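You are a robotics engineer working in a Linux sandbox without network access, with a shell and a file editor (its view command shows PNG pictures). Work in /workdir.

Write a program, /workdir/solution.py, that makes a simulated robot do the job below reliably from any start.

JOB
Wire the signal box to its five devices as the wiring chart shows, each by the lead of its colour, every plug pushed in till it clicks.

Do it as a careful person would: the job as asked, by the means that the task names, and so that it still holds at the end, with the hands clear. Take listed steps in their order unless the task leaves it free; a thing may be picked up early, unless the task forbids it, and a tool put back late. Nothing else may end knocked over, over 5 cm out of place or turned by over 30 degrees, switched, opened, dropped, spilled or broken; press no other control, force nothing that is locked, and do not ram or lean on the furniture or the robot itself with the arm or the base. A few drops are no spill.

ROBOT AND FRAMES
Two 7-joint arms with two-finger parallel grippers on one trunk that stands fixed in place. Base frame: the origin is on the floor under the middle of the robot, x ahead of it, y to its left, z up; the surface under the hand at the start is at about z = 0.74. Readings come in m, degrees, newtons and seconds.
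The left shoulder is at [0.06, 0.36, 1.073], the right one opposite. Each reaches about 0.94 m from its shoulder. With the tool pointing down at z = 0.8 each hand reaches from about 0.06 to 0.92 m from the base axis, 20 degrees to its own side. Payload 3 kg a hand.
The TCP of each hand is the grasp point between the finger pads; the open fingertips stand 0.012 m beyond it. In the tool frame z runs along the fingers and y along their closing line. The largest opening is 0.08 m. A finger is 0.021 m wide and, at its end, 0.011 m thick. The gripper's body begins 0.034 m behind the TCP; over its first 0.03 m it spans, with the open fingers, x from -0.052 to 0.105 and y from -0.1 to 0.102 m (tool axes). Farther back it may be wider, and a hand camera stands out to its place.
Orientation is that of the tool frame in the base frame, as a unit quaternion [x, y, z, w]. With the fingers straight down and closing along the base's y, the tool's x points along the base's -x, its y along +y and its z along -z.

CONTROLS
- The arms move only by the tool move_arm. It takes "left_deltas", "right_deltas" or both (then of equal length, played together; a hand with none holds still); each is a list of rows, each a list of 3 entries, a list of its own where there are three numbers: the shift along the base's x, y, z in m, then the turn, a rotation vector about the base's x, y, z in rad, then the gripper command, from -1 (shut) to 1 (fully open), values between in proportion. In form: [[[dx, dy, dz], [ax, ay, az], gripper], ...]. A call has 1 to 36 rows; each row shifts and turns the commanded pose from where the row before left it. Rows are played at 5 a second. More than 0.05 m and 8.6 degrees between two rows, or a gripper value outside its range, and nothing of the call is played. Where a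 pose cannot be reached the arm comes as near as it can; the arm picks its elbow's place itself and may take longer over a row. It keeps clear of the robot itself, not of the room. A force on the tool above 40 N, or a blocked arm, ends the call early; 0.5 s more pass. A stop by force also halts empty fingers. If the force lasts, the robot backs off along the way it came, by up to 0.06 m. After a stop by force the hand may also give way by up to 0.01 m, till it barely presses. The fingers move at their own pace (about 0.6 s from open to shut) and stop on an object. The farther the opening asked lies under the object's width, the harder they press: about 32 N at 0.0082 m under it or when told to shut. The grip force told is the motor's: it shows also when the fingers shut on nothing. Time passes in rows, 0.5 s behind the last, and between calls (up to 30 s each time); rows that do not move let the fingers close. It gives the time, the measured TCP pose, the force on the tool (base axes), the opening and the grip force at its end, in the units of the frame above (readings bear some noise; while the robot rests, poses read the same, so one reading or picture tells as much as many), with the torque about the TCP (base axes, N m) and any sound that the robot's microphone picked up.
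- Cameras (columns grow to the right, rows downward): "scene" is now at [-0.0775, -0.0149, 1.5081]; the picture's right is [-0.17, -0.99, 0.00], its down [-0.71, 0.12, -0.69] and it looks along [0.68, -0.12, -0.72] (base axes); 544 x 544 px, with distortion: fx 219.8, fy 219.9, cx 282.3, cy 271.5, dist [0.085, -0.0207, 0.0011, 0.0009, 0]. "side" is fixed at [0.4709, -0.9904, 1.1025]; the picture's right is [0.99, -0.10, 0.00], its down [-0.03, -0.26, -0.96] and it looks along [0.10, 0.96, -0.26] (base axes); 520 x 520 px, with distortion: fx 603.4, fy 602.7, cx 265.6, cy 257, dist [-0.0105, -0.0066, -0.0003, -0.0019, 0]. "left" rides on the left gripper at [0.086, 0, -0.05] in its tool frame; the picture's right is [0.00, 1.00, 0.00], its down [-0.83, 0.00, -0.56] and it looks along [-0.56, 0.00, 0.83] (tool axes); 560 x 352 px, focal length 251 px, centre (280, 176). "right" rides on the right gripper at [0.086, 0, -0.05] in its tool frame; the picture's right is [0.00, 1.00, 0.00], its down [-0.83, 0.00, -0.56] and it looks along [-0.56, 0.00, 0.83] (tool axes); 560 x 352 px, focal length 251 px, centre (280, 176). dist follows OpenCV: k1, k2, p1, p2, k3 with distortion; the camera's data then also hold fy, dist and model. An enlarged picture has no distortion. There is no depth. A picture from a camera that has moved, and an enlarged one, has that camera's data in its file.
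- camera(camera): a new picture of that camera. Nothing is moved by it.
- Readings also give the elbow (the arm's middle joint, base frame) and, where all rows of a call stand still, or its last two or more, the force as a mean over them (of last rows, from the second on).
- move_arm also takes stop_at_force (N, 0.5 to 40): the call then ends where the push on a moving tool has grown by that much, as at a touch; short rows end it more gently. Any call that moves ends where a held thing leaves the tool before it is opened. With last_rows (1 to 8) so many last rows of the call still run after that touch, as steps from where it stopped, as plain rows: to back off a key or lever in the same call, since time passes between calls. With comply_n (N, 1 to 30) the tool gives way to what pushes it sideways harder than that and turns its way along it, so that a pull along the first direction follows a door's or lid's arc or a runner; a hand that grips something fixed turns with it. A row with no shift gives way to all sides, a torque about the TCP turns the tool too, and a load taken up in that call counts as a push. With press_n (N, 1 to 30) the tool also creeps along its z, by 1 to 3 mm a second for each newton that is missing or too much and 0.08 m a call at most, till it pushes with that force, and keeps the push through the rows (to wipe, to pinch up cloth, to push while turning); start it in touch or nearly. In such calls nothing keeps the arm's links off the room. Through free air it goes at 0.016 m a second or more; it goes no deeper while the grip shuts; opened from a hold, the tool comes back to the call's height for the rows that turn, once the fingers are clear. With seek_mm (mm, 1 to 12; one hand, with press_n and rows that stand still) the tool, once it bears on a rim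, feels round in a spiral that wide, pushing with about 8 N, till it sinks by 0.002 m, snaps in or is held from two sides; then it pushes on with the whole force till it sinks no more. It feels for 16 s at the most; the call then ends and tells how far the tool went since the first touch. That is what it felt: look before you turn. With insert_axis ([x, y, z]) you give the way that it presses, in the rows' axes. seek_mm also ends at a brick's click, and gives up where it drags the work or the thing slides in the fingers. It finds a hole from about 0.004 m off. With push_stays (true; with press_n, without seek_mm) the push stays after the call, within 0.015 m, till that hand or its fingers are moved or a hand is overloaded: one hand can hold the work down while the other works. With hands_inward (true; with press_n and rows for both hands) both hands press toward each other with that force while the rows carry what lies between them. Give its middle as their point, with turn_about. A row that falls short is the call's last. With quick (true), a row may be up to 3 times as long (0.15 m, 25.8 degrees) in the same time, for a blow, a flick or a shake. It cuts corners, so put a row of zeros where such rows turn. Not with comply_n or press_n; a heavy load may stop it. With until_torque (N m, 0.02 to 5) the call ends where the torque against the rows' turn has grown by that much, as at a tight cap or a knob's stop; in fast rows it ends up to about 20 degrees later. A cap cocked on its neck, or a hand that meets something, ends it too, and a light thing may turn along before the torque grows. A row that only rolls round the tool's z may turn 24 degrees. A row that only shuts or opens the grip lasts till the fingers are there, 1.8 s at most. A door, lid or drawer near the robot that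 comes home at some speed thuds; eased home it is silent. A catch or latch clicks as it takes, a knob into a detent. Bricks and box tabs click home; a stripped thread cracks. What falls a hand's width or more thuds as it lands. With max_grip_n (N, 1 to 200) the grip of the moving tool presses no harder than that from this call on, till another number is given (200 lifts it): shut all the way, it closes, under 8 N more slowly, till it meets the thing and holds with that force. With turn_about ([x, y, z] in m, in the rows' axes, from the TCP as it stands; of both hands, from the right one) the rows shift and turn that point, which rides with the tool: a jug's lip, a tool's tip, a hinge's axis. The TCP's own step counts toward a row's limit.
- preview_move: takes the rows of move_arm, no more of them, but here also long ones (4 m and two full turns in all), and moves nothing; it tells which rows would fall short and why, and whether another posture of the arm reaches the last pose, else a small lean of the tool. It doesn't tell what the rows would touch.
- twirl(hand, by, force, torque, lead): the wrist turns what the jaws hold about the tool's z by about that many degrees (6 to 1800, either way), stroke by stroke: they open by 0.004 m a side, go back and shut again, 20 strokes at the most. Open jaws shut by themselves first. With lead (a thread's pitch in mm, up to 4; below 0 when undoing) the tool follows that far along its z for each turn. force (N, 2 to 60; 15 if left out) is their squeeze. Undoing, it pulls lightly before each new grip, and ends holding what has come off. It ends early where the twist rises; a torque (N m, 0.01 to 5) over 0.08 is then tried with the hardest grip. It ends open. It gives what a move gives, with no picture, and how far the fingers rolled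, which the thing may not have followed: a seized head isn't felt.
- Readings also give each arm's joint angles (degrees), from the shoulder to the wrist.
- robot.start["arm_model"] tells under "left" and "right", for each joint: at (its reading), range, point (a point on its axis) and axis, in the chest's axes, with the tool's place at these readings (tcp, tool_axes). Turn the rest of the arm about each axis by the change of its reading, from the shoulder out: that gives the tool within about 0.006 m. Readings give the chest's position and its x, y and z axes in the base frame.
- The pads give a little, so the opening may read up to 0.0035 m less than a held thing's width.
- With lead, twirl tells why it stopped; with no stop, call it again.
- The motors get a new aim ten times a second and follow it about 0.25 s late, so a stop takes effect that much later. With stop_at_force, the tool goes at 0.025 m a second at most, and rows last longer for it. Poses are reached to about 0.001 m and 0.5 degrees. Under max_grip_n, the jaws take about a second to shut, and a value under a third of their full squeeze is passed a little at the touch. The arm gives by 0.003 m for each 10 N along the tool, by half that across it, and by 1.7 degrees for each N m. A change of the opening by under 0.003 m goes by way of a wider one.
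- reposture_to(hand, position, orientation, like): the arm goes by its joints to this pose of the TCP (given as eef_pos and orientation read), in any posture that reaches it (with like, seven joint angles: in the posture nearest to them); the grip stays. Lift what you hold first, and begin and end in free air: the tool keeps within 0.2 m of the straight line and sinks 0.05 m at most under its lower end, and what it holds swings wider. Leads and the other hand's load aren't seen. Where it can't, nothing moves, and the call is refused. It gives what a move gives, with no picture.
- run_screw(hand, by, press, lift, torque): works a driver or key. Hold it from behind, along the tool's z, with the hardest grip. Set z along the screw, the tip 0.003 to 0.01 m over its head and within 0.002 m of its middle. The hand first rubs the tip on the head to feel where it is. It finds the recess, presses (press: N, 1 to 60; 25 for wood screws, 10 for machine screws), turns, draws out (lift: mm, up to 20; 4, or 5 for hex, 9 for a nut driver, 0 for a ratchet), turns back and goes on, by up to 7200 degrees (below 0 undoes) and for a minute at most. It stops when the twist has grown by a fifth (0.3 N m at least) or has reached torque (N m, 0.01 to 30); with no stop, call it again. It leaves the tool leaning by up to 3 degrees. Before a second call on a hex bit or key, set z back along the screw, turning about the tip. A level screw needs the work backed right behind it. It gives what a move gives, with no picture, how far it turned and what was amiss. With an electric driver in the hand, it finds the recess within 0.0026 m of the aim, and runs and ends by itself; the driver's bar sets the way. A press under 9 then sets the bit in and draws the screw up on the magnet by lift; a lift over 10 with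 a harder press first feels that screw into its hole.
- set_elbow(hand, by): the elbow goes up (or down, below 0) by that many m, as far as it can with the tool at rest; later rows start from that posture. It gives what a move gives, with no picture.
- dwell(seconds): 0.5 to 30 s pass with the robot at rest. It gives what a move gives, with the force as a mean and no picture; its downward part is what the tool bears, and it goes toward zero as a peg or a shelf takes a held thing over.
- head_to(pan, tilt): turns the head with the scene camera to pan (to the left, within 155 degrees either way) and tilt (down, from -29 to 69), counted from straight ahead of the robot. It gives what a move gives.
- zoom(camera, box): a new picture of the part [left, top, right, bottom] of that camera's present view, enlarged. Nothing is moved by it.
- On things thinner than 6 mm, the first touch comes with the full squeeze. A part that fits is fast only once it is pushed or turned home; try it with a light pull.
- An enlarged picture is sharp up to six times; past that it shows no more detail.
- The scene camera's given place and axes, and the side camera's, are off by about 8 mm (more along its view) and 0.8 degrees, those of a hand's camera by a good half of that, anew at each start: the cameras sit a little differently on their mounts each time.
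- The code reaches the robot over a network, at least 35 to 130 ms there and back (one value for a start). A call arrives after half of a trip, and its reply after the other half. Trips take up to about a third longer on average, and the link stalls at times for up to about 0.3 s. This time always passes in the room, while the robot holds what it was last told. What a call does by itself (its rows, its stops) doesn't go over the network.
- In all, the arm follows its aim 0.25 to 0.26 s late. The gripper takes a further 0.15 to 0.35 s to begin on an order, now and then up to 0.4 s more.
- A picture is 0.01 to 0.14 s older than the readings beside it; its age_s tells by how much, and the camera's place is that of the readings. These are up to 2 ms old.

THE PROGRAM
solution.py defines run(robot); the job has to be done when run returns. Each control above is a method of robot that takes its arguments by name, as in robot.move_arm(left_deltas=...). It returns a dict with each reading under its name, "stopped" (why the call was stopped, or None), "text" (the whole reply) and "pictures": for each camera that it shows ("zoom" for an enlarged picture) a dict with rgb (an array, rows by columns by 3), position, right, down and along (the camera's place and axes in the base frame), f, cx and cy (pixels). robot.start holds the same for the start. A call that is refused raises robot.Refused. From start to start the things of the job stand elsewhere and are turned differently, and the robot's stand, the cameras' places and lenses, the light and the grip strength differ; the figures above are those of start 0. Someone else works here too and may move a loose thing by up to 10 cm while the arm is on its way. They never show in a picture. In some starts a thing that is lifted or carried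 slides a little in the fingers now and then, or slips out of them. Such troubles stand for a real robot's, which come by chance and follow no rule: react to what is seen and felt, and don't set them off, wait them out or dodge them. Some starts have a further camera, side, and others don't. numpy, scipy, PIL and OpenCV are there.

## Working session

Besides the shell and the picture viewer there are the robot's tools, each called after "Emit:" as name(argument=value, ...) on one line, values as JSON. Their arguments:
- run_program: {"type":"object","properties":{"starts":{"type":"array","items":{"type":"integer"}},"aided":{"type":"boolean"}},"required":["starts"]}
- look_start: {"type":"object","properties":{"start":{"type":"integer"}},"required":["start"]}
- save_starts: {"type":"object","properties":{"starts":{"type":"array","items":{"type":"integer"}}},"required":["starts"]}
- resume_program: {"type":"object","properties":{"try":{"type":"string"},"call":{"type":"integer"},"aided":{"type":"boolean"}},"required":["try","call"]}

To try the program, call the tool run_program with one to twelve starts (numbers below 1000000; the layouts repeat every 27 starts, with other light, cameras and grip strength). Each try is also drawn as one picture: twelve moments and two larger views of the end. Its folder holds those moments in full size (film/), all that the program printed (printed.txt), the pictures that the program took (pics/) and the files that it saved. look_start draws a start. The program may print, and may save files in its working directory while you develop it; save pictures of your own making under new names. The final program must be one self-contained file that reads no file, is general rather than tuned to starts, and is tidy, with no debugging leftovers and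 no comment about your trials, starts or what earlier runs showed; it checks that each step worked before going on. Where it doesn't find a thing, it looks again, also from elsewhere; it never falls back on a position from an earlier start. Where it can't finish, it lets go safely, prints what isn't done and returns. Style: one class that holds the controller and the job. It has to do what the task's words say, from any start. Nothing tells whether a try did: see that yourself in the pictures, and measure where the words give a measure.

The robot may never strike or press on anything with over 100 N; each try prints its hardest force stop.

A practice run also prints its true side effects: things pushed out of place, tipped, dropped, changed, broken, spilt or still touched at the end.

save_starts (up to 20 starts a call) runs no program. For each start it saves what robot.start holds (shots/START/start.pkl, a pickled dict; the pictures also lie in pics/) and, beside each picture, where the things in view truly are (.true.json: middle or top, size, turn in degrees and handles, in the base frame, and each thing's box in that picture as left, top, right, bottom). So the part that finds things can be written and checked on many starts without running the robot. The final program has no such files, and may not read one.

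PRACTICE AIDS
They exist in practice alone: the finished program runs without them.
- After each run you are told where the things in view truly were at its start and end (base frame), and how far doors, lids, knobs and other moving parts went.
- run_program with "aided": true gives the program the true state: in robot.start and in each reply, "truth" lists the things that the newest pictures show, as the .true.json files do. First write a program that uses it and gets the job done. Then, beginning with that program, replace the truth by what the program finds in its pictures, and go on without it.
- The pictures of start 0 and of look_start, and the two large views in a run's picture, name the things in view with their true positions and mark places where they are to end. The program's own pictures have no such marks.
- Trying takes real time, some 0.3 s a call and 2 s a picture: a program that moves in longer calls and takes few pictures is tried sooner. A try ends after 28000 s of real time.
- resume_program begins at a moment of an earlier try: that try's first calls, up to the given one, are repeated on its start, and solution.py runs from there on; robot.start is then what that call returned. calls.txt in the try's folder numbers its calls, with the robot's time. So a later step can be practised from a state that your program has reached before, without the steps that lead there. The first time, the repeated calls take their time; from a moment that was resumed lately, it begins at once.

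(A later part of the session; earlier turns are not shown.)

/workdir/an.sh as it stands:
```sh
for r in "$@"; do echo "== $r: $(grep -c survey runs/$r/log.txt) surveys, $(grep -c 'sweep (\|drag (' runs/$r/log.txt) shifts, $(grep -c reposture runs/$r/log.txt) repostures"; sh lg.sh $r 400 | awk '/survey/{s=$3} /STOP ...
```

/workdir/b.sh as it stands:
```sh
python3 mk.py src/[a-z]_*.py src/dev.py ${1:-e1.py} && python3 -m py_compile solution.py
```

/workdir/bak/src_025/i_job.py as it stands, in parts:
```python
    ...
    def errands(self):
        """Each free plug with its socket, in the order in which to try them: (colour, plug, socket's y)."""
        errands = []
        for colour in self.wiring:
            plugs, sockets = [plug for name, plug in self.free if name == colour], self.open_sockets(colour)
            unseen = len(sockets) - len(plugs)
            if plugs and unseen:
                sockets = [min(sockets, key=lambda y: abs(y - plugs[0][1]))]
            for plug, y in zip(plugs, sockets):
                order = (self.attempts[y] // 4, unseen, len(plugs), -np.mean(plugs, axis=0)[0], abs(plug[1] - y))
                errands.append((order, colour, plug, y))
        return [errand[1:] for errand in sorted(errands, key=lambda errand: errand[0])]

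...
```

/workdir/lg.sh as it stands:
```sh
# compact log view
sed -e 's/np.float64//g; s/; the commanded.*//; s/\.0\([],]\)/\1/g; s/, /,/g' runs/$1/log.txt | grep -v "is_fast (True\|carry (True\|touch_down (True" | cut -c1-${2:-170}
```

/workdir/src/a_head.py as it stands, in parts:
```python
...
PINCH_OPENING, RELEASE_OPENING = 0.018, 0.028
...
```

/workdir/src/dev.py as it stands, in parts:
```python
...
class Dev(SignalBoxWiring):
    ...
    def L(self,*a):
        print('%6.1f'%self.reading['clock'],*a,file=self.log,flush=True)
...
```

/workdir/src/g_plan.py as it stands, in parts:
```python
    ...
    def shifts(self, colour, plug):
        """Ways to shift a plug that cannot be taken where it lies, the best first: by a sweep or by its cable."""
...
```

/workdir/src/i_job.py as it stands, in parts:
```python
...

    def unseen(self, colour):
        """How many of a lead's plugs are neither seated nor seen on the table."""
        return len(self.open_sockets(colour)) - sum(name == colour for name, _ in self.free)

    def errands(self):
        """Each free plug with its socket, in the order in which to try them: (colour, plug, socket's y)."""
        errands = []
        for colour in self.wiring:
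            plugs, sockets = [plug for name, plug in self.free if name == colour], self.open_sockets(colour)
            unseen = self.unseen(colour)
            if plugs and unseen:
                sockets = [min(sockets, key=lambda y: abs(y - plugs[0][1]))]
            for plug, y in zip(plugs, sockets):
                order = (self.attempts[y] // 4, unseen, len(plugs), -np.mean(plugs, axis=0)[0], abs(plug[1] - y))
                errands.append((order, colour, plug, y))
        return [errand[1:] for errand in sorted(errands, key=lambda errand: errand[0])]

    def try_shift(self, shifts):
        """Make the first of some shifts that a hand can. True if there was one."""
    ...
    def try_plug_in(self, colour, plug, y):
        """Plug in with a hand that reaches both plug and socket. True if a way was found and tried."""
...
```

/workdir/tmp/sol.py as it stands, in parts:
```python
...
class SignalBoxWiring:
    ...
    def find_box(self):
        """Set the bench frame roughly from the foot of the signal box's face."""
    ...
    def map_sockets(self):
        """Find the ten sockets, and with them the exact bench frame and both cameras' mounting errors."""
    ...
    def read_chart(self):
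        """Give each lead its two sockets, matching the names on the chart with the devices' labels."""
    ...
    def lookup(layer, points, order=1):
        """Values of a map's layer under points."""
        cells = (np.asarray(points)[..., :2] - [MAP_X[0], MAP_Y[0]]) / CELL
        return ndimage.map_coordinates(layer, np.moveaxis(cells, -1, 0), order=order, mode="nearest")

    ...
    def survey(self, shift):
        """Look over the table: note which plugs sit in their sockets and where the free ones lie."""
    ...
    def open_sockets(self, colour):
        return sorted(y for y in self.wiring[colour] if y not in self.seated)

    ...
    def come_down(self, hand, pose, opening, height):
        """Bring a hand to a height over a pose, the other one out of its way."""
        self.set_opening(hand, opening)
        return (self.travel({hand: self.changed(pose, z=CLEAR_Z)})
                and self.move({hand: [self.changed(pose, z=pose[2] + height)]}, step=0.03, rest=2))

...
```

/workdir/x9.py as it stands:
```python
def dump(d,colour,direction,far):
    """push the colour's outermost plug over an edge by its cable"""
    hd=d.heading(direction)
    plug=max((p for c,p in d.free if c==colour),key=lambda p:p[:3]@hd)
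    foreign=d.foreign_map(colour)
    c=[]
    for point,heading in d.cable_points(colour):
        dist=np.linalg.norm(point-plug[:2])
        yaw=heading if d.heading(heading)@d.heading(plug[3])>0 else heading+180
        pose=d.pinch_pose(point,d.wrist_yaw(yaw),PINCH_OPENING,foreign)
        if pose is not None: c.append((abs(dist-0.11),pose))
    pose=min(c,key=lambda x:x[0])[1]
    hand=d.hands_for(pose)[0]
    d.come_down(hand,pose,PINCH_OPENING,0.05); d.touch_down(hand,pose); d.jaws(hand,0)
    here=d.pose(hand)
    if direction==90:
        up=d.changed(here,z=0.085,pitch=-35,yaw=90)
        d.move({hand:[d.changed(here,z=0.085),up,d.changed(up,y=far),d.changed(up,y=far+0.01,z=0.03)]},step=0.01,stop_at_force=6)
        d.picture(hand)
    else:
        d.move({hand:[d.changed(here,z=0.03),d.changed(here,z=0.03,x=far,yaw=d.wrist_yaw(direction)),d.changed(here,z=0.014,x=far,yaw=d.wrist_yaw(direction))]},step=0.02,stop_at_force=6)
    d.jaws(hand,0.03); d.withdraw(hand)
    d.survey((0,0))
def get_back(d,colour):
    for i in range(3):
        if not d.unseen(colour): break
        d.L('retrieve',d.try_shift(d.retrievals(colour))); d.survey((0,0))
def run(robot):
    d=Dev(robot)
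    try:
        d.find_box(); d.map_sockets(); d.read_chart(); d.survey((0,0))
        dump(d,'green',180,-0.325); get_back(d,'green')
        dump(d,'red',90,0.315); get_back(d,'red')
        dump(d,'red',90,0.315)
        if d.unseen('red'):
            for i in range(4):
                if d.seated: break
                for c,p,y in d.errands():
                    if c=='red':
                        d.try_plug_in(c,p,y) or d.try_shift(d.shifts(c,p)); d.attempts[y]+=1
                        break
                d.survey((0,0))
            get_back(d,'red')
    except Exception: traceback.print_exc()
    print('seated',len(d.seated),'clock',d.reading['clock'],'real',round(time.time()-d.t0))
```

Emit:
run_program(starts=[13,94], aided=true)

```text
start 13: the program ran to its end; ended at 311 s after 145 calls; force stops 0; side effects: sg green lead a on the floor; sg green lead b on the floor; picture: runs/027_start13/film.png
truly, at the start (base frame, m): blue lead middle [0.68, -0.152, 0.744]; blue plug middle [0.636, 0.105, 0.749], turned 21.0 degrees; blue plug middle [0.676, -0.418, 0.748], turned -178.0 degrees; green lead middle [0.473, 0.007, 0.744]; green plug middle [0.475, 0.274, 0.748], turned -1.0 degrees; green plug middle [0.465, -0.259, 0.748], turned 179.0 degrees; red lead middle [0.621, -0.005, 0.745]; red plug middle [0.574, 0.256, 0.748], turned -169.0 degrees; red plug middle [0.7, -0.255, 0.749], turned 26.0 degrees; yellow lead middle [0.663, -0.077, 0.743]; yellow plug middle [0.677, 0.189, 0.749], turned -1.0 degrees; yellow plug middle [0.654, -0.344, 0.749], turned 179.0 degrees; white lead middle [0.529, -0.089, 0.744]; white plug middle [0.507, 0.177, 0.748], turned 4.0 degrees; white plug middle [0.546, -0.355, 0.748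], turned -176.0 degrees; setting torch middle [0.52, 0.504, 0.803], turned -90.0 degrees
truly, at the end (base frame, m): blue lead middle [0.653, -0.095, 0.744]; blue plug middle [0.631, 0.171, 0.748], turned 1.0 degrees; blue plug middle [0.674, -0.361, 0.748], turned -178.0 degrees; green lead middle [0.405, -0.235, 0.007]; green plug middle [0.31, -0.154, 0.008], turned -2.0 degrees; green plug middle [0.378, -0.097, 0.008], turned 48.0 degrees; red lead middle [0.581, 0.101, 0.763]; red plug middle [0.489, 0.331, 0.714], turned 110.0 degrees; red plug middle [0.702, -0.12, 0.78], turned 85.0 degrees; yellow lead middle [0.654, -0.077, 0.744]; yellow plug middle [0.673, 0.189, 0.748], turned -2.0 degrees; yellow plug middle [0.651, -0.344, 0.748], turned -179.0 degrees; white lead middle [0.524, -0.088, 0.744]; white plug middle [0.498, 0.178, 0.748], turned 3.0 degrees; white plug middle [0.546, -0.354, 0.748], turned -176.0 degrees; short top plate middle [0.612, -0.585, 0.757], turned -88.0 degrees
seated 1 clock 311.3 real 444

start 94: the program ran to its end; ended at 252 s after 114 calls; force stops 0; side effects: sg green lead a on the floor; sg green lead b on the floor; picture: runs/027_start94/film.png
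truly, at the start (base frame, m): blue lead middle [0.68, -0.152, 0.744]; blue plug middle [0.636, 0.105, 0.749], turned 21.0 degrees; blue plug middle [0.677, -0.418, 0.748], turned -178.0 degrees; green lead middle [0.473, 0.007, 0.744]; green plug middle [0.474, 0.274, 0.748], turned -1.0 degrees; green plug middle [0.465, -0.259, 0.748], turned 179.0 degrees; red lead middle [0.621, -0.005, 0.745]; red plug middle [0.574, 0.257, 0.748], turned -169.0 degrees; red plug middle [0.7, -0.255, 0.749], turned 26.0 degrees; yellow lead middle [0.664, -0.077, 0.743]; yellow plug middle [0.677, 0.189, 0.749], turned -1.0 degrees; yellow plug middle [0.655, -0.344, 0.749], turned 179.0 degrees; white lead middle [0.529, -0.088, 0.744]; white plug middle [0.507, 0.177, 0.748], turned 4.0 degrees; white plug middle [0.546, -0.354, 0.748], turned -176.0 degrees; setting torch middle [0.52, 0.504, 0.803], turned -90.0 degrees
truly, at the end (base frame, m): blue lead middle [0.684, -0.124, 0.744]; blue plug middle [0.646, 0.13, 0.748], turned -149.0 degrees; blue plug middle [0.682, -0.387, 0.748], turned 2.0 degrees; green lead middle [0.365, -0.101, 0.007]; green plug middle [0.235, 0.079, 0.008], turned 6.0 degrees; green plug middle [0.503, -0.044, 0.008], turned -12.0 degrees; red lead middle [0.553, 0.037, 0.75]; red plug middle [0.49, 0.287, 0.748], turned -164.0 degrees; red plug middle [0.697, -0.178, 0.748], turned 42.0 degrees; yellow lead middle [0.662, -0.077, 0.744]; yellow plug middle [0.673, 0.189, 0.748], turned -1.0 degrees; yellow plug middle [0.651, -0.344, 0.748], turned 180.0 degrees; white lead middle [0.527, -0.089, 0.744]; white plug middle [0.507, 0.177, 0.748], turned 0.0 degrees; white plug middle [0.546, -0.354, 0.748], turned -176.0 degrees; setting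 torch middle [0.52, 0.504, 0.803], turned -90.0 degrees
seated 0 clock 251.9 real 354
```

```bash
cd /workdir && for r in 027_start13 027_start94; do sh lg.sh $r 330 | grep -v "press (\|reposture\|close_look" | sed -e 's/ [gywb]([^)]*)//g' | cut -c1-150; done; python3 - <<'E'
import re,glob
rows=[]
for f in sorted(glob.glob('runs/0*/log.txt')):
    run=f.split('/')[1]
    if run[:3] not in('017','018','020','021','025','026'): continue
    P=[[tuple(map(int,m[1:]))+(m[0],) for m in re.findall(r'([a-z])\((-?\d+),(-?\d+),(-?\d+)\)',l)] for l in open(f) if ' survey ' in l]
    if not P: continue
    allp=[p for s in P for p in s]
    rows.append((min(p[0] for p in allp),min(p[0] for p in P[0]),max(p[1] for p in allp),max(p[1] for p in P[0]),min(p[1] for p in allp),min(p[1] for p in P[0]),run))
print(sorted(rows)[:10]); print(sorted(rows,key=lambda r:-r[2])[:8]); print(sorted(rows,key=lambda r:r[4])[:5])
E
```

```text
  43.4      move not ok travel {'left': [-0.5,-1.1,1.8,-0.1,0.4,0.1],'right': [-0.1,5.8,-1.8,-0,-0.2,0.1]}  [[55,9,-48,142,-50,-2,60],[21,-28,-32,143,
  60.5      move not ok travel {'left': [1.9,1.3,0.2,-0.1,0.1,0.1],'right': [-0.8,6.4,1,0.2,0,-0.1]}  [[60,19,-45,100,18,84,10],[-13,8,21,110,0,81,8]]
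  65.2 survey #19 seated 0 doubt 0 r(-18,-219,-58) r(-142,281,101)
  94.5    HEARD ['dump','run','<module>'] thud
 101.1    HEARD ['draw','withdraw','dump'] thud,thud
 109.5 survey #21 seated 0 doubt 0 MISSING r(-19,-219,-58) r(-142,281,102)
 109.5 retrieve False
 109.5 survey #23 seated 0 doubt 0 MISSING r(-19,-219,-58) r(-142,281,101)
 109.5 retrieve False
 109.5 survey #25 seated 0 doubt 0 MISSING r(-19,-219,-58) r(-142,281,102)
 109.5 retrieve False
 109.5 survey #27 seated 0 doubt 0 MISSING r(-19,-219,-58) r(-142,281,101)
 158.5    STOP ['dump','run','<module>'] 2.0 the force on the tool changed by as much as was asked
 167.9 survey #30 seated 0 doubt 0 MISSING r(-21,-83,-69)
 206.2 drag ('left',[-129.4,353,12,90.2,0,0],[-54,-171.7,150])
 211.1 retrieve True
 215.8 survey #32 seated 0 doubt 0 MISSING r(-20,-58,-54) r(-169,245,54)
 247.3    STOP ['dump','run','<module>'] 5.2 the force on the tool changed by as much as was asked
 255.4 survey #35 seated 0 doubt 0 MISSING r(-54,-28,-53)
 273.5 pick_up ([2.161,35,0.053,0.005],[-26.6,0,25.5],0.0155)
 301.7 push_home (True,(-0.0919),[-3.3,2.3,2,-2.2,-1.3,-4],0.0153,[41,43,-19])
 311.3 survey #38 seated 1 doubt 0 MISSING r(-222,351,180)
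  63.3 survey #19 seated 0 doubt 0 r(-19,-219,-57) r(-143,280,102)
  90.6    HEARD ['dump','run','<module>'] thud
  97.2    HEARD ['draw','withdraw','dump'] thud,thud
 104.4 survey #21 seated 0 doubt 0 MISSING r(-19,-219,-57) r(-143,280,102)
 104.4 retrieve False
 104.4 survey #23 seated 0 doubt 0 MISSING r(-19,-219,-58) r(-143,280,102)
 104.4 retrieve False
 104.4 survey #25 seated 0 doubt 0 MISSING r(-19,-219,-58) r(-143,280,102)
 104.4 retrieve False
 104.4 survey #27 seated 0 doubt 0 MISSING r(-19,-219,-58) r(-143,280,102)
 146.7    STOP ['dump','run','<module>'] 2.9 the force on the tool changed by as much as was asked
 154.7 survey #30 seated 0 doubt 0 MISSING r(-26,-81,-74)
 192.5 drag ('left',[-115.7,333.1,12,106.1,0,0],[-62.4,-168.8,150])
 197.3 retrieve True
 201.2 survey #32 seated 0 doubt 0 MISSING r(-7,-121,-96) r(-219,292,90)
 211.8      move not ok travel {'left': [1.6,0.1,5.3,-5.7,0.1,-0.7],'right': [0.1,-0.1,0.5,0.1,-0.2,-0]}  [[104,87,-95,121,85,92,119],[38,-35,-47,142,
 212.6      move not ok travel {'left': [1.9,1.5,5,-5.2,0.1,-0.6]}  [[102,98,-100,121,93,103,119]]
 237.0      move not ok dump {'left': [-2.7,-184.6,45.7,1.2,-0.1,0.5]}  [[-65,99,75,129,-90,53,-209]]
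 241.4      move not ok travel {'left': [-39.7,-30.7,-134.1,88.3,0.2,-15.5],'right': [-98.2,-134.6,16.8,0,-0.2,14.9]}  [[-64,98,89,130,-82,65,-209],[4
 242.2      move not ok travel {'left': [-40.2,-31.2,-132.9,88.3,0.2,-15.4],'right': [-76.8,-107.2,15.5,0.1,-0.1,12.2]}  [[-64,98,89,131,-82,65,-209],
 251.9 survey #35 seated 0 doubt 0 MISSING r(-24,-143,-46) r(-227,311,105)
[(-299, -283, 282, 282, -378, -376, '018_start10'), (-291, -291, 300, 295, -447, -404, '025_start104'), (-290, -290, 296, 296, -443, -403, '021_start77'), (-290, -290, 296, 296, -406, -403, '017_start50'), (-290, -285, 293, 293, -436, -396, '018_start9'), (-288, -288, 282, 273, -377, -377, '021_start56'), (-287, -287, 493, 272, -377, -377, '017_start29'), (-286, -286, 326, 281, -398, -394, '025_start101'), (-286, -285, 297, 296, -381, -381, '025_start84'), (-285, -285, 340, 281, -395, -394, '017_start47')]
[(-287, -287, 493, 272, -377, -377, '017_start29'), (-285, -283, 358, 296, -418, -417, '018_start4'), (-252, -251, 357, 298, -403, -381, '025_start94'), (-275, -273, 352, 294, -385, -385, '021_start80'), (-285, -285, 340, 281, -395, -394, '017_start47'), (-271, -271, 332, 253, -422, -422, '021_start59'), (-281, -274, 327, 294, -391, -384, '017_start53'), (-286, -286, 326, 281, -398, -394, '025_start101')]
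[(-279, -279, 288, 288, -447, -401, '020_start17'), (-291, -291, 300, 295, -447, -404, '025_start104'), (-257, -256, 287, 287, -446, -418, '025_start89'), (-290, -290, 296, 296, -443, -403, '021_start77'), (-290, -285, 293, 293, -436, -396, '018_start9')]
```

```bash
cd /workdir && python3 - <<'E'
def sub(f,a,b):
    s=open(f).read(); assert s.count(a)==1,(f,a,s.count(a)); open(f,'w').write(s.replace(a,b))
sub('src/i_job.py','''    def unseen(self, colour):
        """How many of a lead's plugs are neither seated nor seen on the table."""
        return len(self.open_sockets(colour)) - sum(name == colour for name, _ in self.free)
''','''    def astray(self, colour):
        """Whether a lead has a plug that is neither seated nor seen inside the table's edge."""
        inside = [plug for name, plug in self.free if name == colour and self.lookup(self.table["inside"], [plug]) > 0.025]
        return len(inside) < len(self.open_sockets(colour))
''')
sub('src/i_job.py','unseen = self.unseen(colour)','unseen = len(sockets) - len(plugs)')
sub('src/i_job.py','''        for colour in self.wiring:
            if self.unseen(colour) and self.attempts[colour] < 3 and''','''        for colour in filter(self.astray, self.wiring):
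            if self.attempts[colour] < 3 and''')
s=open('x9.py').read()
s=s[:s.index('def get_back')].replace("    d.come_down(hand,pose,PINCH_OPENING,0.05); d.touch_down","    if not d.come_down(hand,pose,PINCH_OPENING,0.05): return\n    d.touch_down")+'''
def run(robot):
    d=Dev(robot)
    try:
        d.find_box(); d.map_sockets(); d.read_chart(); d.survey((0,0))
        colour=max((f for f in d.free if -0.2<f[1][0]<-0.1),key=lambda f:f[1][1])[0]
        d.L('dump',colour)
        for i in range(2):
            if not d.astray(colour): dump(d,colour,90,0.315)
        if d.astray(colour):
            for i in range(4):
                if d.seated: break
                for c,p,y in d.errands():
                    if c==colour and p[1]<0.3:
                        d.try_plug_in(c,p,y) or d.try_shift(d.shifts(c,p)); d.attempts[y]+=1
                        break
                d.survey((0,0))
            d.L('normal job')
            d.find_box=d.map_sockets=d.read_chart=lambda:None
            d.run()
    except Exception: traceback.print_exc()
    print('seated',len(d.seated),'clock',d.reading['clock'],'real',round(time.time()-d.t0))
'''
open('x9.py','w').write(s)
E
sh b.sh x9.py
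```

```text
(no output)
```

Emit:
run_program(starts=[13,94,80,47], aided=true)

```text
start 13: the program ran to its end; ended at 1130 s after 552 calls; force stops 0; side effects: none; picture: runs/028_start13/film.png
truly, at the start (base frame, m): blue lead middle [0.68, -0.152, 0.744]; blue plug middle [0.636, 0.105, 0.749], turned 21.0 degrees; blue plug middle [0.676, -0.418, 0.748], turned -178.0 degrees; green lead middle [0.473, 0.007, 0.744]; green plug middle [0.475, 0.274, 0.748], turned -1.0 degrees; green plug middle [0.465, -0.259, 0.748], turned 179.0 degrees; red lead middle [0.621, -0.005, 0.745]; red plug middle [0.574, 0.256, 0.748], turned -169.0 degrees; red plug middle [0.7, -0.255, 0.749], turned 26.0 degrees; yellow lead middle [0.663, -0.077, 0.743]; yellow plug middle [0.677, 0.189, 0.749], turned -1.0 degrees; yellow plug middle [0.654, -0.344, 0.749], turned 179.0 degrees; white lead middle [0.529, -0.089, 0.744]; white plug middle [0.507, 0.177, 0.748], turned 4.0 degrees; white plug middle [0.546, -0.355, 0.748], turned -176.0 degrees; setting torch middle [0.52, 0.504, 0.803], turned -90.0 degrees
truly, at the end (base frame, m): blue lead middle [0.587, 0.067, 0.757]; blue plug middle [0.702, 0.23, 0.78], turned 88.0 degrees; blue plug middle [0.702, -0.076, 0.78], turned 90.0 degrees; green lead middle [0.563, 0.108, 0.759]; green plug middle [0.702, 0.145, 0.78], turned -90.0 degrees; green plug middle [0.702, 0.062, 0.78], turned -92.0 degrees; red lead middle [0.577, -0.145, 0.77]; red plug middle [0.702, -0.205, 0.78], turned 91.0 degrees; red plug middle [0.702, -0.122, 0.78], turned 90.0 degrees; yellow lead middle [0.583, -0.13, 0.756]; yellow plug middle [0.702, 0.016, 0.78], turned -89.0 degrees; yellow plug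 middle [0.702, -0.29, 0.78], turned -89.0 degrees; white lead middle [0.591, -0.198, 0.761]; white plug middle [0.702, -0.03, 0.78], turned -90.0 degrees; white plug middle [0.702, -0.375, 0.78], turned -93.0 degrees; setting torch middle [0.52, 0.504, 0.803], turned -90.0 degrees
seated 10 clock 1130.3 real 1677

start 94: the program ran to its end; ended at 907 s after 436 calls; force stops 0; side effects: none; picture: runs/028_start94/film.png
truly, at the start (base frame, m): blue lead middle [0.68, -0.152, 0.744]; blue plug middle [0.636, 0.105, 0.749], turned 21.0 degrees; blue plug middle [0.677, -0.418, 0.748], turned -178.0 degrees; green lead middle [0.473, 0.007, 0.744]; green plug middle [0.474, 0.274, 0.748], turned -1.0 degrees; green plug middle [0.465, -0.259, 0.748], turned 179.0 degrees; red lead middle [0.621, -0.005, 0.745]; red plug middle [0.574, 0.257, 0.748], turned -169.0 degrees; red plug middle [0.7, -0.255, 0.749], turned 26.0 degrees; yellow lead middle [0.664, -0.077, 0.743]; yellow plug middle [0.677, 0.189, 0.749], turned -1.0 degrees; yellow plug middle [0.655, -0.344, 0.749], turned 179.0 degrees; white lead middle [0.529, -0.088, 0.744]; white plug middle [0.507, 0.177, 0.748], turned 4.0 degrees; white plug middle [0.546, -0.354, 0.748], turned -176.0 degrees; setting torch middle [0.52, 0.504, 0.803], turned -90.0 degrees
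truly, at the end (base frame, m): blue lead middle [0.584, 0.074, 0.755]; blue plug middle [0.702, 0.23, 0.78], turned 88.0 degrees; blue plug middle [0.702, -0.076, 0.78], turned 89.0 degrees; green lead middle [0.564, 0.117, 0.758]; green plug middle [0.702, 0.145, 0.78], turned -87.0 degrees; green plug middle [0.702, 0.062, 0.78], turned -93.0 degrees; red lead middle [0.611, -0.107, 0.769]; red plug middle [0.702, -0.204, 0.78], turned 87.0 degrees; red plug middle [0.703, -0.122, 0.78], turned 90.0 degrees; yellow lead middle [0.605, -0.167, 0.76]; yellow plug middle [0.702, 0.016, 0.78], turned -90.0 degrees; yellow plug middle [0.702, -0.29, 0.78], turned -90.0 degrees; white lead middle [0.591, -0.201, 0.761]; white plug middle [0.702, -0.03, 0.78], turned -92.0 degrees; white plug middle [0.703, -0.375, 0.78], turned -92.0 degrees; setting torch middle [0.52, 0.504, 0.803], turned -90.0 degrees
seated 10 clock 906.7 real 1360

start 80: the program ran to its end; ended at 1053 s after 473 calls; force stops 1, the hardest at 42 N; side effects: none; picture: runs/028_start80/film.png
truly, at the start (base frame, m): blue lead middle [0.731, -0.106, 0.744]; blue plug middle [0.737, 0.161, 0.748], turned 180.0 degrees; blue plug middle [0.731, -0.372, 0.748], turned -1.0 degrees; green lead middle [0.533, 0.056, 0.744]; green plug middle [0.568, 0.32, 0.748], turned -8.0 degrees; green plug middle [0.492, -0.208, 0.748], turned 171.0 degrees; red lead middle [0.684, 0.054, 0.744]; red plug middle [0.64, 0.317, 0.748], turned -169.0 degrees; red plug middle [0.735, -0.207, 0.748], turned 8.0 degrees; yellow lead middle [0.707, 0.02, 0.745]; yellow plug middle [0.721, 0.286, 0.748], turned 0.0 degrees; yellow plug middle [0.658, -0.241, 0.748], turned 169.0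 degrees; white lead middle [0.603, -0.098, 0.744]; white plug middle [0.558, 0.164, 0.749], turned 12.0 degrees; white plug middle [0.64, -0.362, 0.748], turned -171.0 degrees; long foot plate middle [0.568, -0.535, 0.757], turned -90.0 degrees
truly, at the end (base frame, m): blue lead middle [0.635, 0.122, 0.757]; blue plug middle [0.752, 0.28, 0.78], turned -89.0 degrees; blue plug middle [0.752, -0.026, 0.78], turned -90.0 degrees; green lead middle [0.614, 0.168, 0.759]; green plug middle [0.752, 0.196, 0.78], turned -92.0 degrees; green plug middle [0.752, 0.112, 0.78], turned -91.0 degrees; red lead middle [0.67, -0.032, 0.763]; red plug middle [0.752, -0.154, 0.78], turned 87.0 degrees; red plug middle [0.752, -0.072, 0.78], turned 90.0 degrees; yellow lead middle [0.684, -0.082, 0.756]; yellow plug middle [0.752, 0.066, 0.78], turned 92.0 degrees; yellow plug middle [0.752, -0.24, 0.78], turned 89.0 degrees; white lead middle [0.643, -0.153, 0.759]; white plug middle [0.752, 0.021, 0.78], turned -94.0 degrees; white plug middle [0.752, -0.325, 0.78], turned -89.0 degrees; setting torch middle [0.57, 0.554, 0.803], turned -90.0 degrees
seated 10 clock 1052.8 real 1564

start 47: the program ran to its end; ended at 1027 s after 450 calls; force stops 0; side effects: none; picture: runs/028_start47/film.png
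truly, at the start (base frame, m): blue lead middle [0.585, -0.067, 0.743]; blue plug middle [0.548, 0.197, 0.749], turned 7.0 degrees; blue plug middle [0.62, -0.331, 0.749], turned 7.0 degrees; green lead middle [0.395, 0.072, 0.744]; green plug middle [0.402, 0.339, 0.748], turned -2.0 degrees; green plug middle [0.381, -0.194, 0.748], turned 178.0 degrees; red lead middle [0.511, 0.094, 0.743]; red plug middle [0.546, 0.357, 0.749], turned 174.0 degrees; red plug middle [0.48, -0.17, 0.749], turned -7.0 degrees; yellow lead middle [0.533, 0.078, 0.745]; yellow plug middle [0.497, 0.338, 0.748], turned 178.0 degrees; yellow plug middle [0.577, -0.182, 0.748], turned 6.0 degrees; white lead middle [0.452, -0.002, 0.744]; white plug middle [0.446, 0.265, 0.748], turned 1.0 degrees; white plug middle [0.452, -0.268, 0.748], turned -179.0 degrees; short top plate middle [0.562, -0.485, 0.757], turned -88.0 degrees
truly, at the end (base frame, m): blue lead middle [0.539, 0.161, 0.757]; blue plug middle [0.652, 0.33, 0.78], turned -88.0 degrees; blue plug middle [0.652, 0.024, 0.78], turned -90.0 degrees; green lead middle [0.514, 0.217, 0.758]; green plug middle [0.652, 0.245, 0.779], turned -87.0 degrees; green plug middle [0.652, 0.162, 0.78], turned -90.0 degrees; red lead middle [0.555, 0.006, 0.762]; red plug middle [0.652, -0.105, 0.78], turned -92.0 degrees; red plug middle [0.652, -0.022, 0.78], turned -90.0 degrees; yellow lead middle [0.561, -0.027, 0.758]; yellow plug middle [0.652, 0.116, 0.78], turned -90.0 degrees; yellow plug middle [0.653, -0.19, 0.78], turned 90.0 degrees; white lead middle [0.541, -0.104, 0.76]; white plug middle [0.652, 0.07, 0.781], turned -93.0 degrees; white plug middle [0.652, -0.275, 0.78], turned -93.0 degrees; setting torch middle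 [0.47, 0.604, 0.803], turned -90.0 degrees
seated 10 clock 1026.6 real 1600
```

```bash
cd /workdir && cp -r src bak/src_028; for r in 028_start13 028_start94 028_start80 028_start47; do echo == $r; sh lg.sh $r 330 | grep -v "press (\|reposture\|close_look\|not ok travel" | sed -e 's/ [gwb]([^)]*)//g' | cut -c1-130 | awk '/normal job/{n=1} n&&n++<7||/dump|,150\]/' ; done; sh an.sh 028_start80 | grep limit
```

```text
== 028_start13
  71.7 dump red
 103.6    STOP ['dump','run','<module>'] 3.6 the force on the tool changed by as much as was asked
 252.0 normal job
 252.0 survey #33 seated 1 doubt 0 MISSING y(-74,-286,-60) y(-58,197,57)
 284.2    STOP ['draw','drag','try_shift'] 5.2 the force on the tool changed by as much as was asked
 292.9 drag ('left',[-132.5,328.5,12,104.2,0,0],[-56.1,-171,150])
 302.8 survey #35 seated 1 doubt 1 MISSING y(-74,-286,-60) y(-58,196,57)
 337.6 drag ('left',[-132.1,348.5,12,79.7,0,0],[-53.5,-171.9,150])
== 028_start94
  62.0 dump red
  92.5    STOP ['dump','run','<module>'] 1.9 the force on the tool changed by as much as was asked
 177.8 normal job
 177.8 survey #29 seated 1 doubt 0 y(-68,-298,-75) y(-53,194,64) r(-122,360,81)
 202.8 pick_up ([1,0,0.034,0.001],[-29.9,-0,23.1],0.0151)
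 243.9 push_home (True,(-0.1751),[-3.4,0.5,3.7,-0.2,0.6,-3.5],0.0154,[50,75,-12])
 252.4 survey #32 seated 2 doubt 0 y(-68,-298,-75) y(-53,195,64)
 272.4 sweep ('right',[-70.5,-246.9,15.6,30,0,30],[-43.4,-25.1,0])
== 028_start80
  62.9 dump red
 212.2 normal job
 212.2 survey #31 seated 1 doubt 0 y(-116,-253,-99) y(-60,257,79) r(-70,21,-94)
 232.8 touch_down (False,'dz 5.1',0)
 238.5 touch_down (False,'dz 5.1',0)
 241.6 sweep ('left',[-71.4,100.2,14.9,30,0,20],[-51.9,-29.9,0])
 251.2 survey #33 seated 1 doubt 0 MISSING y(-116,-271,-111) y(-75,234,73)
 288.1 drag ('left',[-118.8,310.7,12,91.9,0,0],[-64.7,-168,150])
== 028_start47
  63.4 dump red
  93.4    STOP ['dump','run','<module>'] 2.6 the force on the tool changed by as much as was asked
 154.3 normal job
 154.3 survey #27 seated 1 doubt 0 MISSING y(-91,-248,-85) y(-157,258,117)
 185.9    STOP ['draw','drag','try_shift'] 5.6 the force on the tool changed by as much as was asked
 194.7 drag ('left',[-131.4,334.3,12,103.7,0,0],[-55.7,-171.2,150])
 203.4 survey #29 seated 1 doubt 1 MISSING y(-88,-227,-111) y(-156,262,102)
 241.0 drag ('left',[-127,318.7,12,103.1,0,0],[-59.9,-169.7,150])
#35 349.9 STOP ['press','push_home','plug_in'] 12.4 the force on the tool passed its limit at 42 N (the readings are from 
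```

```bash
cd /workdir; cat src/c_camera.py src/d_fixture.py; cat mk.py
```

```text
    # ---------------------------------------------------------------- pictures

    def picture(self, hand, box=None):
        reply = self.robot.zoom(camera=hand, box=box) if box else self.robot.camera(camera=hand)
        return dict(reply["pictures"]["zoom" if box else hand], hand=hand)

    def picture_of(self, hand, target, radius):
        """An enlarged picture that shows a ball of this radius round a point."""
        pose = self.pose(hand)
        seen = ((np.asarray(target) - pose[:3]) @ self.attitude(pose) - LENS_PLACE - LENS_AXES @ self.mount[hand][:3]) @ LENS_AXES
        size = np.array([PICTURE_W, PICTURE_H])
        half = size / 2 * np.clip(LENS_F * radius / seen[2] / (PICTURE_H / 2), 1 / 6, 0.95)
        middle = np.clip(size / 2 + LENS_F * seen[:2] / seen[2], half, size - half)
        return self.picture(hand, [int(round(edge)) for edge in (*(middle - half), *(middle + half))])

    def viewpoint(self, target, distance, angles):
        """The pose from which the hand's camera sees a target clear of the fingers."""
        tool = self.attitude([0, 0, 0, *angles])
        sight = tool @ LENS_AXES @ [0.0, -0.14, 0.99]
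        return np.array([*(np.asarray(target) - distance * sight - tool @ LENS_PLACE), *angles])

    def lens(self, view, mount=None):
        """Place and axes of a picture's camera in the bench frame, its mounting error taken out."""
        mount = self.mount[view["hand"]] if mount is None else mount
        axes = np.array([view["right"], view["down"], view["along"]]).T
        place = (view["position"] + axes @ mount[:3] - self.origin) @ self.axes
        return place, self.axes.T @ axes @ cv2.Rodrigues(mount[3:])[0]

    def project(self, view, points, lens=None):
        """Pixel indices (column, row) of points."""
        place, axes = lens or self.lens(view)
        seen = (np.asarray(points) - place) @ axes
        return view["f"] * seen[..., :2] / np.maximum(seen[..., 2:], 1e-3) + [view["cx"] - 0.5, view["cy"] - 0.5]

    def unwarp(self, view, points):
        """The picture sampled at a grid of points, and which of them it covers."""
        pixels = self.project(view, points).astype(np.float32)
        return cv2.remap(view["rgb"], pixels, None, cv2.INTER_CUBIC, borderMode=cv2.BORDER_REPLICATE), self.covers(pixels)

    @staticmethod
    def covers(pixels, margin=0):
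        return np.all((pixels >= margin) & (pixels <= np.array([PICTURE_W, PICTURE_H]) - 1 - margin), axis=-1)

    @staticmethod
    def grid(xs, ys, zs):
        """Points of an axis-aligned plane; one of the three is a single value."""
        return np.stack(np.meshgrid(xs, ys, zs, indexing="ij"), axis=-1).squeeze()

    def learn_wood(self, view):
        """Note the table's colour as this camera shows it; all hues are counted from it."""
        hue, saturation, value = cv2.split(cv2.cvtColor(view["rgb"], cv2.COLOR_RGB2HSV))
        wooden = (hue > 4) & (hue < 34) & (saturation > 30) & (saturation < 160) & (value > 60)
        if wooden.mean() < 0.05:
            raise CannotFinish("the table is not in sight")
        self.wood[view["hand"]] = np.median(view["rgb"][wooden], axis=0)

    def hues(self, rgb, hand):
        """Hue (two numbers) and brightness of each pixel, both relative to the table."""
        level = np.log((cv2.GaussianBlur(rgb.astype(np.float32), (0, 0), 0.7) + 4) / (self.wood[hand] + 4))
        return level[..., [0, 2]] - level[..., [1]], np.exp(level.max(axis=-1))

    @staticmethod
    def likeness(hues, hue):
        """From 0 to 1: how much each pixel has this hue rather than the table's or another."""
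        hue = np.array(hue) / np.dot(hue, hue)
        along, across = hues @ hue, np.abs(hues @ [-hue[1], hue[0]])
        return np.clip((along - 0.3) / 0.25, 0, 1) * np.clip((0.5 - across / np.maximum(along, 0.3)) / 0.2, 0, 1)

    # ------------------------------------------------------- fixture and chart

    def set_frame(self, origin, yaw):
        """Move the bench frame to an origin and heading given in the present one."""
        self.origin = self.origin + self.axes @ origin
        self.axes = self.axes @ Rotation.from_euler("z", yaw).as_matrix()

    def find_box(self):
        """Set the bench frame roughly from the foot of the signal box's face."""
        xs, ys = np.arange(0.4, 1.0, 0.002), np.arange(-0.6, 0.6, 0.002)
        for x, y in ((0.56, 0.0), (0.64, -0.12), (0.48, 0.12)):
            self.look_from({hand: np.array([x, y + 0.19 * side, 0.36, 0, 0, -10]) for hand, side in SIDE.items()})
            feet = []
            for hand in SIDE:
                view = self.picture(hand)
                self.learn_wood(view)
                rgb, covered = self.unwarp(view, self.grid(xs, ys, 0.0))
                hues, _ = self.hues(rgb, hand)
                teal = covered & (self.likeness(hues, BOX_HUE) > 0.5) & (hues[..., 1] > 0.22)
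                feet.append(self.box_foot(ndimage.binary_opening(teal, iterations=3), xs, ys))
            feet = [foot for foot in feet if foot and abs(foot[2] - BOX_WIDTH) < 0.03]
            if feet:
                middle, yaw, _ = min(feet, key=lambda foot: abs(foot[2] - BOX_WIDTH))
                self.set_frame(middle, yaw)
                return
        raise CannotFinish("the signal box was not found")

    @staticmethod
    def box_foot(teal, xs, ys):
        """Middle, heading and length of the straight near edge of the largest teal patch."""
        labels, count = ndimage.label(teal)
        if not count:
            return None
        patch = labels == np.argmax(np.bincount(labels.ravel())[1:]) + 1
        columns = np.flatnonzero(patch.any(axis=0))
        x, y = xs[patch.argmax(axis=0)[columns]], ys[columns]
        votes = [(slope, np.sort(x - slope * y)[len(x) // 4]) for slope in np.arange(-0.35, 0.35, 0.01)]
        near = max((np.abs(x - slope * y - offset) < 0.004 for slope, offset in votes), key=np.sum)
        if near.sum() < 30:
            return None
        slope, offset = np.polyfit(y[near], x[near], 1)
        middle = (y[near].min() + y[near].max()) / 2
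        return np.array([offset + slope * middle, middle, 0.0]), -math.atan(slope), np.ptp(y[near]) * math.hypot(1, slope)

    def socket_marks(self, view, band, size=1.0):
        """The sockets in a picture, dark discs in bright rings: (y, on the box, pixel) of each, left to right."""
        cell = 0.0004
        ys, zs = np.arange(-0.5, 0.5, cell), SOCKET_Z + np.arange(-band - 0.008, band + 0.008, cell)
        rgb, covered = self.unwarp(view, self.grid(0.0, ys, zs))
        level = np.log(rgb.astype(np.float32).mean(axis=-1) + 15)
        offsets = np.mgrid[-20:21, -20:21] * cell
        radius, angle = np.hypot(*offsets) / size, np.arctan2(*offsets)
        ring = np.exp(-((radius - SOCKET_RADIUS - 0.0006) / 0.0005) ** 2)
        disc = np.exp(-((radius - SOCKET_RADIUS + 0.0008) / 0.0006) ** 2)
        response = cv2.filter2D(level, -1, ring / ring.sum() - disc / disc.sum())
        inside = ndimage.minimum_filter(covered, 41, mode="constant")
        peaks = (response == ndimage.maximum_filter(response, 41)) & (response > 0.2) & inside
        sector = ((angle + math.pi) * 4 / math.pi).astype(int).ravel() % 8
        hues, _ = self.hues(rgb, view["hand"])
        marks = []
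        for i, j in zip(*np.nonzero(peaks)):
            patch = level[i - 20:i + 21, j - 20:j + 21]
            outer, inner = (np.bincount(sector, (weight * patch).ravel()) / np.bincount(sector, weight.ravel())
                            for weight in (ring, disc))
            if (outer - inner).min() < 0.4 * response[i, j]:
                continue
            di, dj = ((a - c) / (2 * (a - 2 * b + c)) for a, b, c in (response[i - 1:i + 2, j], response[i, j - 1:j + 2]))
            point = [0.0, ys[i] + di * cell, zs[j] + dj * cell]
            on_box = np.median(hues[i - 20:i + 21, j - 20:j + 21, 0][radius > 0.007]) < 0.45 * BOX_HUE[0]
            marks.append((point[1], on_box, self.project(view, point)))
        return marks[::-1]

    def socket_views(self, hand, shift):
        """Pictures of the socket row from five attitudes; the first shows this side's devices."""
        side, views = SIDE[hand], []
        for y, radius, angles in ((0.25, 0.11, (0, 0, 33)), (0.08, 0.12, (-25, 0, 25)), (0.02, 0.1, (-10, 25, 38)),
                                  (0.02, 0.1, (-10, -25, 25)), (0.02, 0.1, (0, 0, 12))):
            target = [0.0, side * (y + shift), SOCKET_Z + 0.01]
            pose = self.viewpoint(target, 0.27 + shift, (side * angles[0], side * angles[1], angles[2]))
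            self.travel({hand: pose})
            views.append(self.picture_of(hand, target, radius + shift))
        return views

    def map_sockets(self):
        """Find the ten sockets, and with them the exact bench frame and both cameras' mounting errors."""
        views = []
        for shift in (0.0, 0.03):
            for hand in SIDE:
                views += self.socket_views(hand, shift)
            if self.fit_ports(views) and self.fit_socket_row(views):
                return
        raise CannotFinish("five ports and five devices were not found")

    def fit_ports(self, views):
        """First adjustment, from the pictures that show all five ports; till then their size is only roughly known."""
        sightings = []
        for view in views:
            for size in (1.0, 1.1, 0.9, 1.2):
                ports = [mark for mark in self.socket_marks(view, 0.03, size) if mark[1]]
                if len(ports) == 5:
                    sightings += [(number, y, pixel, view) for number, (y, _, pixel) in enumerate(ports)]
                    break
        if {sighting[3]["hand"] for sighting in sightings} != set(SIDE) or len(sightings) < 15:
            return False
        self.adjust(sightings)
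        return True

    def fit_socket_row(self, views):
        """Second adjustment, from every socket in every picture."""
        marks = sorted(((*mark, view) for view in views for mark in self.socket_marks(view, 0.005)), key=lambda mark: -mark[0])
        numbers = np.r_[0, np.cumsum(np.diff([mark[0] for mark in marks]) < -0.012)]
        if numbers[-1] != 9:
            return False
        ys = self.adjust([(number, y, pixel, view) for number, (y, _, pixel, view) in zip(numbers, marks)])
        on_box = np.bincount(numbers, [mark[1] for mark in marks]) > np.bincount(numbers) / 2
        if on_box.sum() != 5:
            return False
        middle = np.median(ys[on_box])
        self.set_frame([0.0, middle, 0.0], 0.0)
        self.ports, self.devices = list(ys[on_box] - middle), list(ys[~on_box] - middle)
        return True

    def adjust(self, sightings):
        """Fit the bench frame and the camera mounts to sightings (socket, rough y, pixel, picture); give each socket's y."""
        numbers = np.array([sighting[0] for sighting in sightings])
        views = {id(sighting[3]): sighting[3] for sighting in sightings}

        def misses(state):
            mounts, (face, slope, height) = dict(zip(SIDE, (state[:6], state[6:12]))), state[12:15]
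            lenses = {key: self.lens(view, mounts[view["hand"]]) for key, view in views.items()}
            pixels = [self.project(view, [face + slope * y, y, height], lenses[id(view)]) - pixel
                      for (_, _, pixel, view), y in zip(sightings, state[15:][numbers])]
            priors = np.r_[state[:12] / np.tile([0.005] * 3 + [0.01] * 3, 2),
                           (self.origin[2] + height - TABLE_Z - SOCKET_Z) / 0.001]
            return np.r_[np.ravel(pixels) / 0.5, priors]

        rough = np.bincount(numbers, [sighting[1] for sighting in sightings]) / np.bincount(numbers)
        start = np.r_[self.mount["left"], self.mount["right"], 0.0, 0.0, SOCKET_Z, rough]
        state = optimize.least_squares(misses, start, x_scale=0.001).x
        state = optimize.least_squares(misses, state, x_scale=0.001, loss="soft_l1").x
        self.mount = dict(zip(SIDE, (state[:6], state[6:12])))
        self.set_frame([state[12], 0.0, state[14] - SOCKET_Z], -math.atan(state[13]))
        return state[15:] * math.hypot(1, state[13])

    @staticmethod
    def word_shape(rgb):
        """The dark lettering on a light strip, cut to its outline and stretched to a fixed size; zero if blank."""
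        grey = cv2.cvtColor(rgb, cv2.COLOR_RGB2GRAY).astype(np.float32)
        ink = np.clip(0.88 - grey / max(np.percentile(grey, 80), 1.0), 0, 1)
        if ink.max() < 0.1:
            return np.zeros(WORD_SIZE[::-1])
        lines, _ = ndimage.label(ink.mean(axis=1) > 0.4 * ink.mean(axis=1).max())
        ink = ink[lines == np.argmax(np.bincount(lines)[1:]) + 1]
        columns = np.flatnonzero(ink.max(axis=0) > 0.3 * np.percentile(ink.max(axis=0), 90))
        shape = cv2.resize(ink[:, columns[0]:columns[-1] + 1], WORD_SIZE, interpolation=cv2.INTER_AREA)
        shape = cv2.GaussianBlur(shape, (0, 0), 1.5)
        shape -= shape.mean()
        return shape / max(np.linalg.norm(shape), 1e-6)

    def label_shape(self, y, pitch):
        """The word on the label of the device at y, from an enlarged picture."""
        hand, target = "left" if y > 0 else "right", [0.0, y, np.mean(LABEL_Z)]
        self.travel({hand: self.viewpoint(target, 0.26, (0, 0, pitch))})
        points = self.grid(0.0, y - np.linspace(-0.46, 0.46, 280) * DEVICE_WIDTH, np.arange(*LABEL_Z[::-1], -0.0002))
        rgb, _ = self.unwarp(self.picture_of(hand, target, DEVICE_WIDTH / 2), points.swapaxes(0, 1))
        return self.word_shape(rgb)

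    def chart_stripes(self, hues, shortest):
        """The two ends of each coloured stripe in an upright picture of the chart, from the top; None if one is missing."""
        stripes = {}
        for colour in sorted(set(LEAD_HUES) - {"white"}):
            mask = self.likeness(hues, LEAD_HUES[colour]) > np.maximum(self.likeness(hues, BOX_HUE), 0.5)
            labels, count = ndimage.label(ndimage.binary_opening(mask, np.ones((2, 11))))
            patches = [np.nonzero(labels == label) for label in range(1, count + 1)]
            patches = [(v, u) for v, u in patches if np.ptp(u) > shortest and np.ptp(u) ** 2 > 6 * len(u)]
            if not patches:
                return None
            v, u = min(patches, key=lambda patch: patch[0].mean())
            stripes[colour] = [(end, np.polyval(np.polyfit(u, v, 1), end)) for end in (u.min(), u.max())]
        return dict(sorted(stripes.items(), key=lambda item: item[1][0][1]))

    def chart_picture(self, hand):
        """An enlarged picture of the chart's table, or None where the camera does not see it."""
        stripes = self.chart_stripes(self.hues(self.picture(hand)["rgb"][::-1, ::-1], hand)[0], 35)
        if not stripes:
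            return None
        ends = np.array(list(stripes.values()))
        length = np.median(ends[:, 1, 0] - ends[:, 0, 0])
        size = np.array([PICTURE_W, PICTURE_H])
        half = size / 2 * np.clip(2.7 * length / PICTURE_W, 1 / 6, 0.95)
        middle = np.clip(size - np.median(ends[:, 1], axis=0) + [0.2 * length, 0], half, size - half)
        return self.picture(hand, [int(round(edge)) for edge in (*(middle - half), *(middle + half))])

    def chart_rows(self, view):
        """The chart's five rows from the top, as (lead colour, shape of the device's name), or None."""
        rgb = np.ascontiguousarray(view["rgb"][::-1, ::-1])
        hues, _ = self.hues(rgb, view["hand"])
        stripes = self.chart_stripes(hues, 90)
        if not stripes:
            return None
        ends = np.array(list(stripes.values()), np.float32)
        gaps = np.diff(ends[..., 1].mean(axis=1))
        lines = np.r_[0, np.cumsum(np.round(gaps / max(gaps.min(), 1.0)))].astype(int)
        layout = cv2.findHomography(np.array([(end, line) for line in lines for end in (0, 1)], np.float32), ends.reshape(-1, 2))[0]
        if lines[-1] > 4 or layout is None:
            return None

        def cut(picture, across, down):
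            points = np.stack(np.meshgrid(across, down), axis=-1).astype(np.float32)
            return cv2.remap(picture, cv2.perspectiveTransform(points, layout), None, cv2.INTER_CUBIC)

        teal = self.likeness(hues, BOX_HUE).astype(np.float32)
        spare = [line for line in range(lines[-1] - 4, 5) if line not in lines]
        white = max(spare, key=lambda line: cut(teal, np.linspace(-0.25, -0.02, 20), line + np.linspace(-0.5, 0.1, 10)).mean())
        rows = sorted([*zip(lines, stripes), (white, "white")])
        return [(colour, self.word_shape(cut(rgb, np.linspace(1.02, 1.81, 320), line + np.linspace(-0.57, 0.16, 56))))
                for line, colour in rows]

    def read_chart(self):
        """Give each lead its two sockets, matching the names on the chart with the devices' labels."""
        for hand, y, pitch in (("right", 0.0, 25), ("left", 0.1, 18), ("right", -0.1, 18), ("left", 0.0, 30)):
            labels = [self.label_shape(device, pitch + 8) for device in self.devices]
            self.travel({hand: self.viewpoint([0.2, y, 0.17], 0.46, (0, 0, pitch))})
            view = self.chart_picture(hand)
            rows = view and self.chart_rows(view)
            if not rows:
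                continue
            match = np.array([[np.sum(name * label) for label in labels] for _, name in rows])
            _, chosen = optimize.linear_sum_assignment(match, maximize=True)
            # Four clear matches settle the fifth
            if np.sum((chosen == match.argmax(axis=1)) & (match.max(axis=1) > 0.6)) >= 4:
                self.wiring = {colour: [port, self.devices[device]]
                               for (colour, _), port, device in zip(rows, self.ports, chosen)}
                return
        raise CannotFinish("the wiring chart could not be read")
import sys
open('solution.py','w').write(''.join(open(f).read()+'\n' for f in sys.argv[1:]))
```

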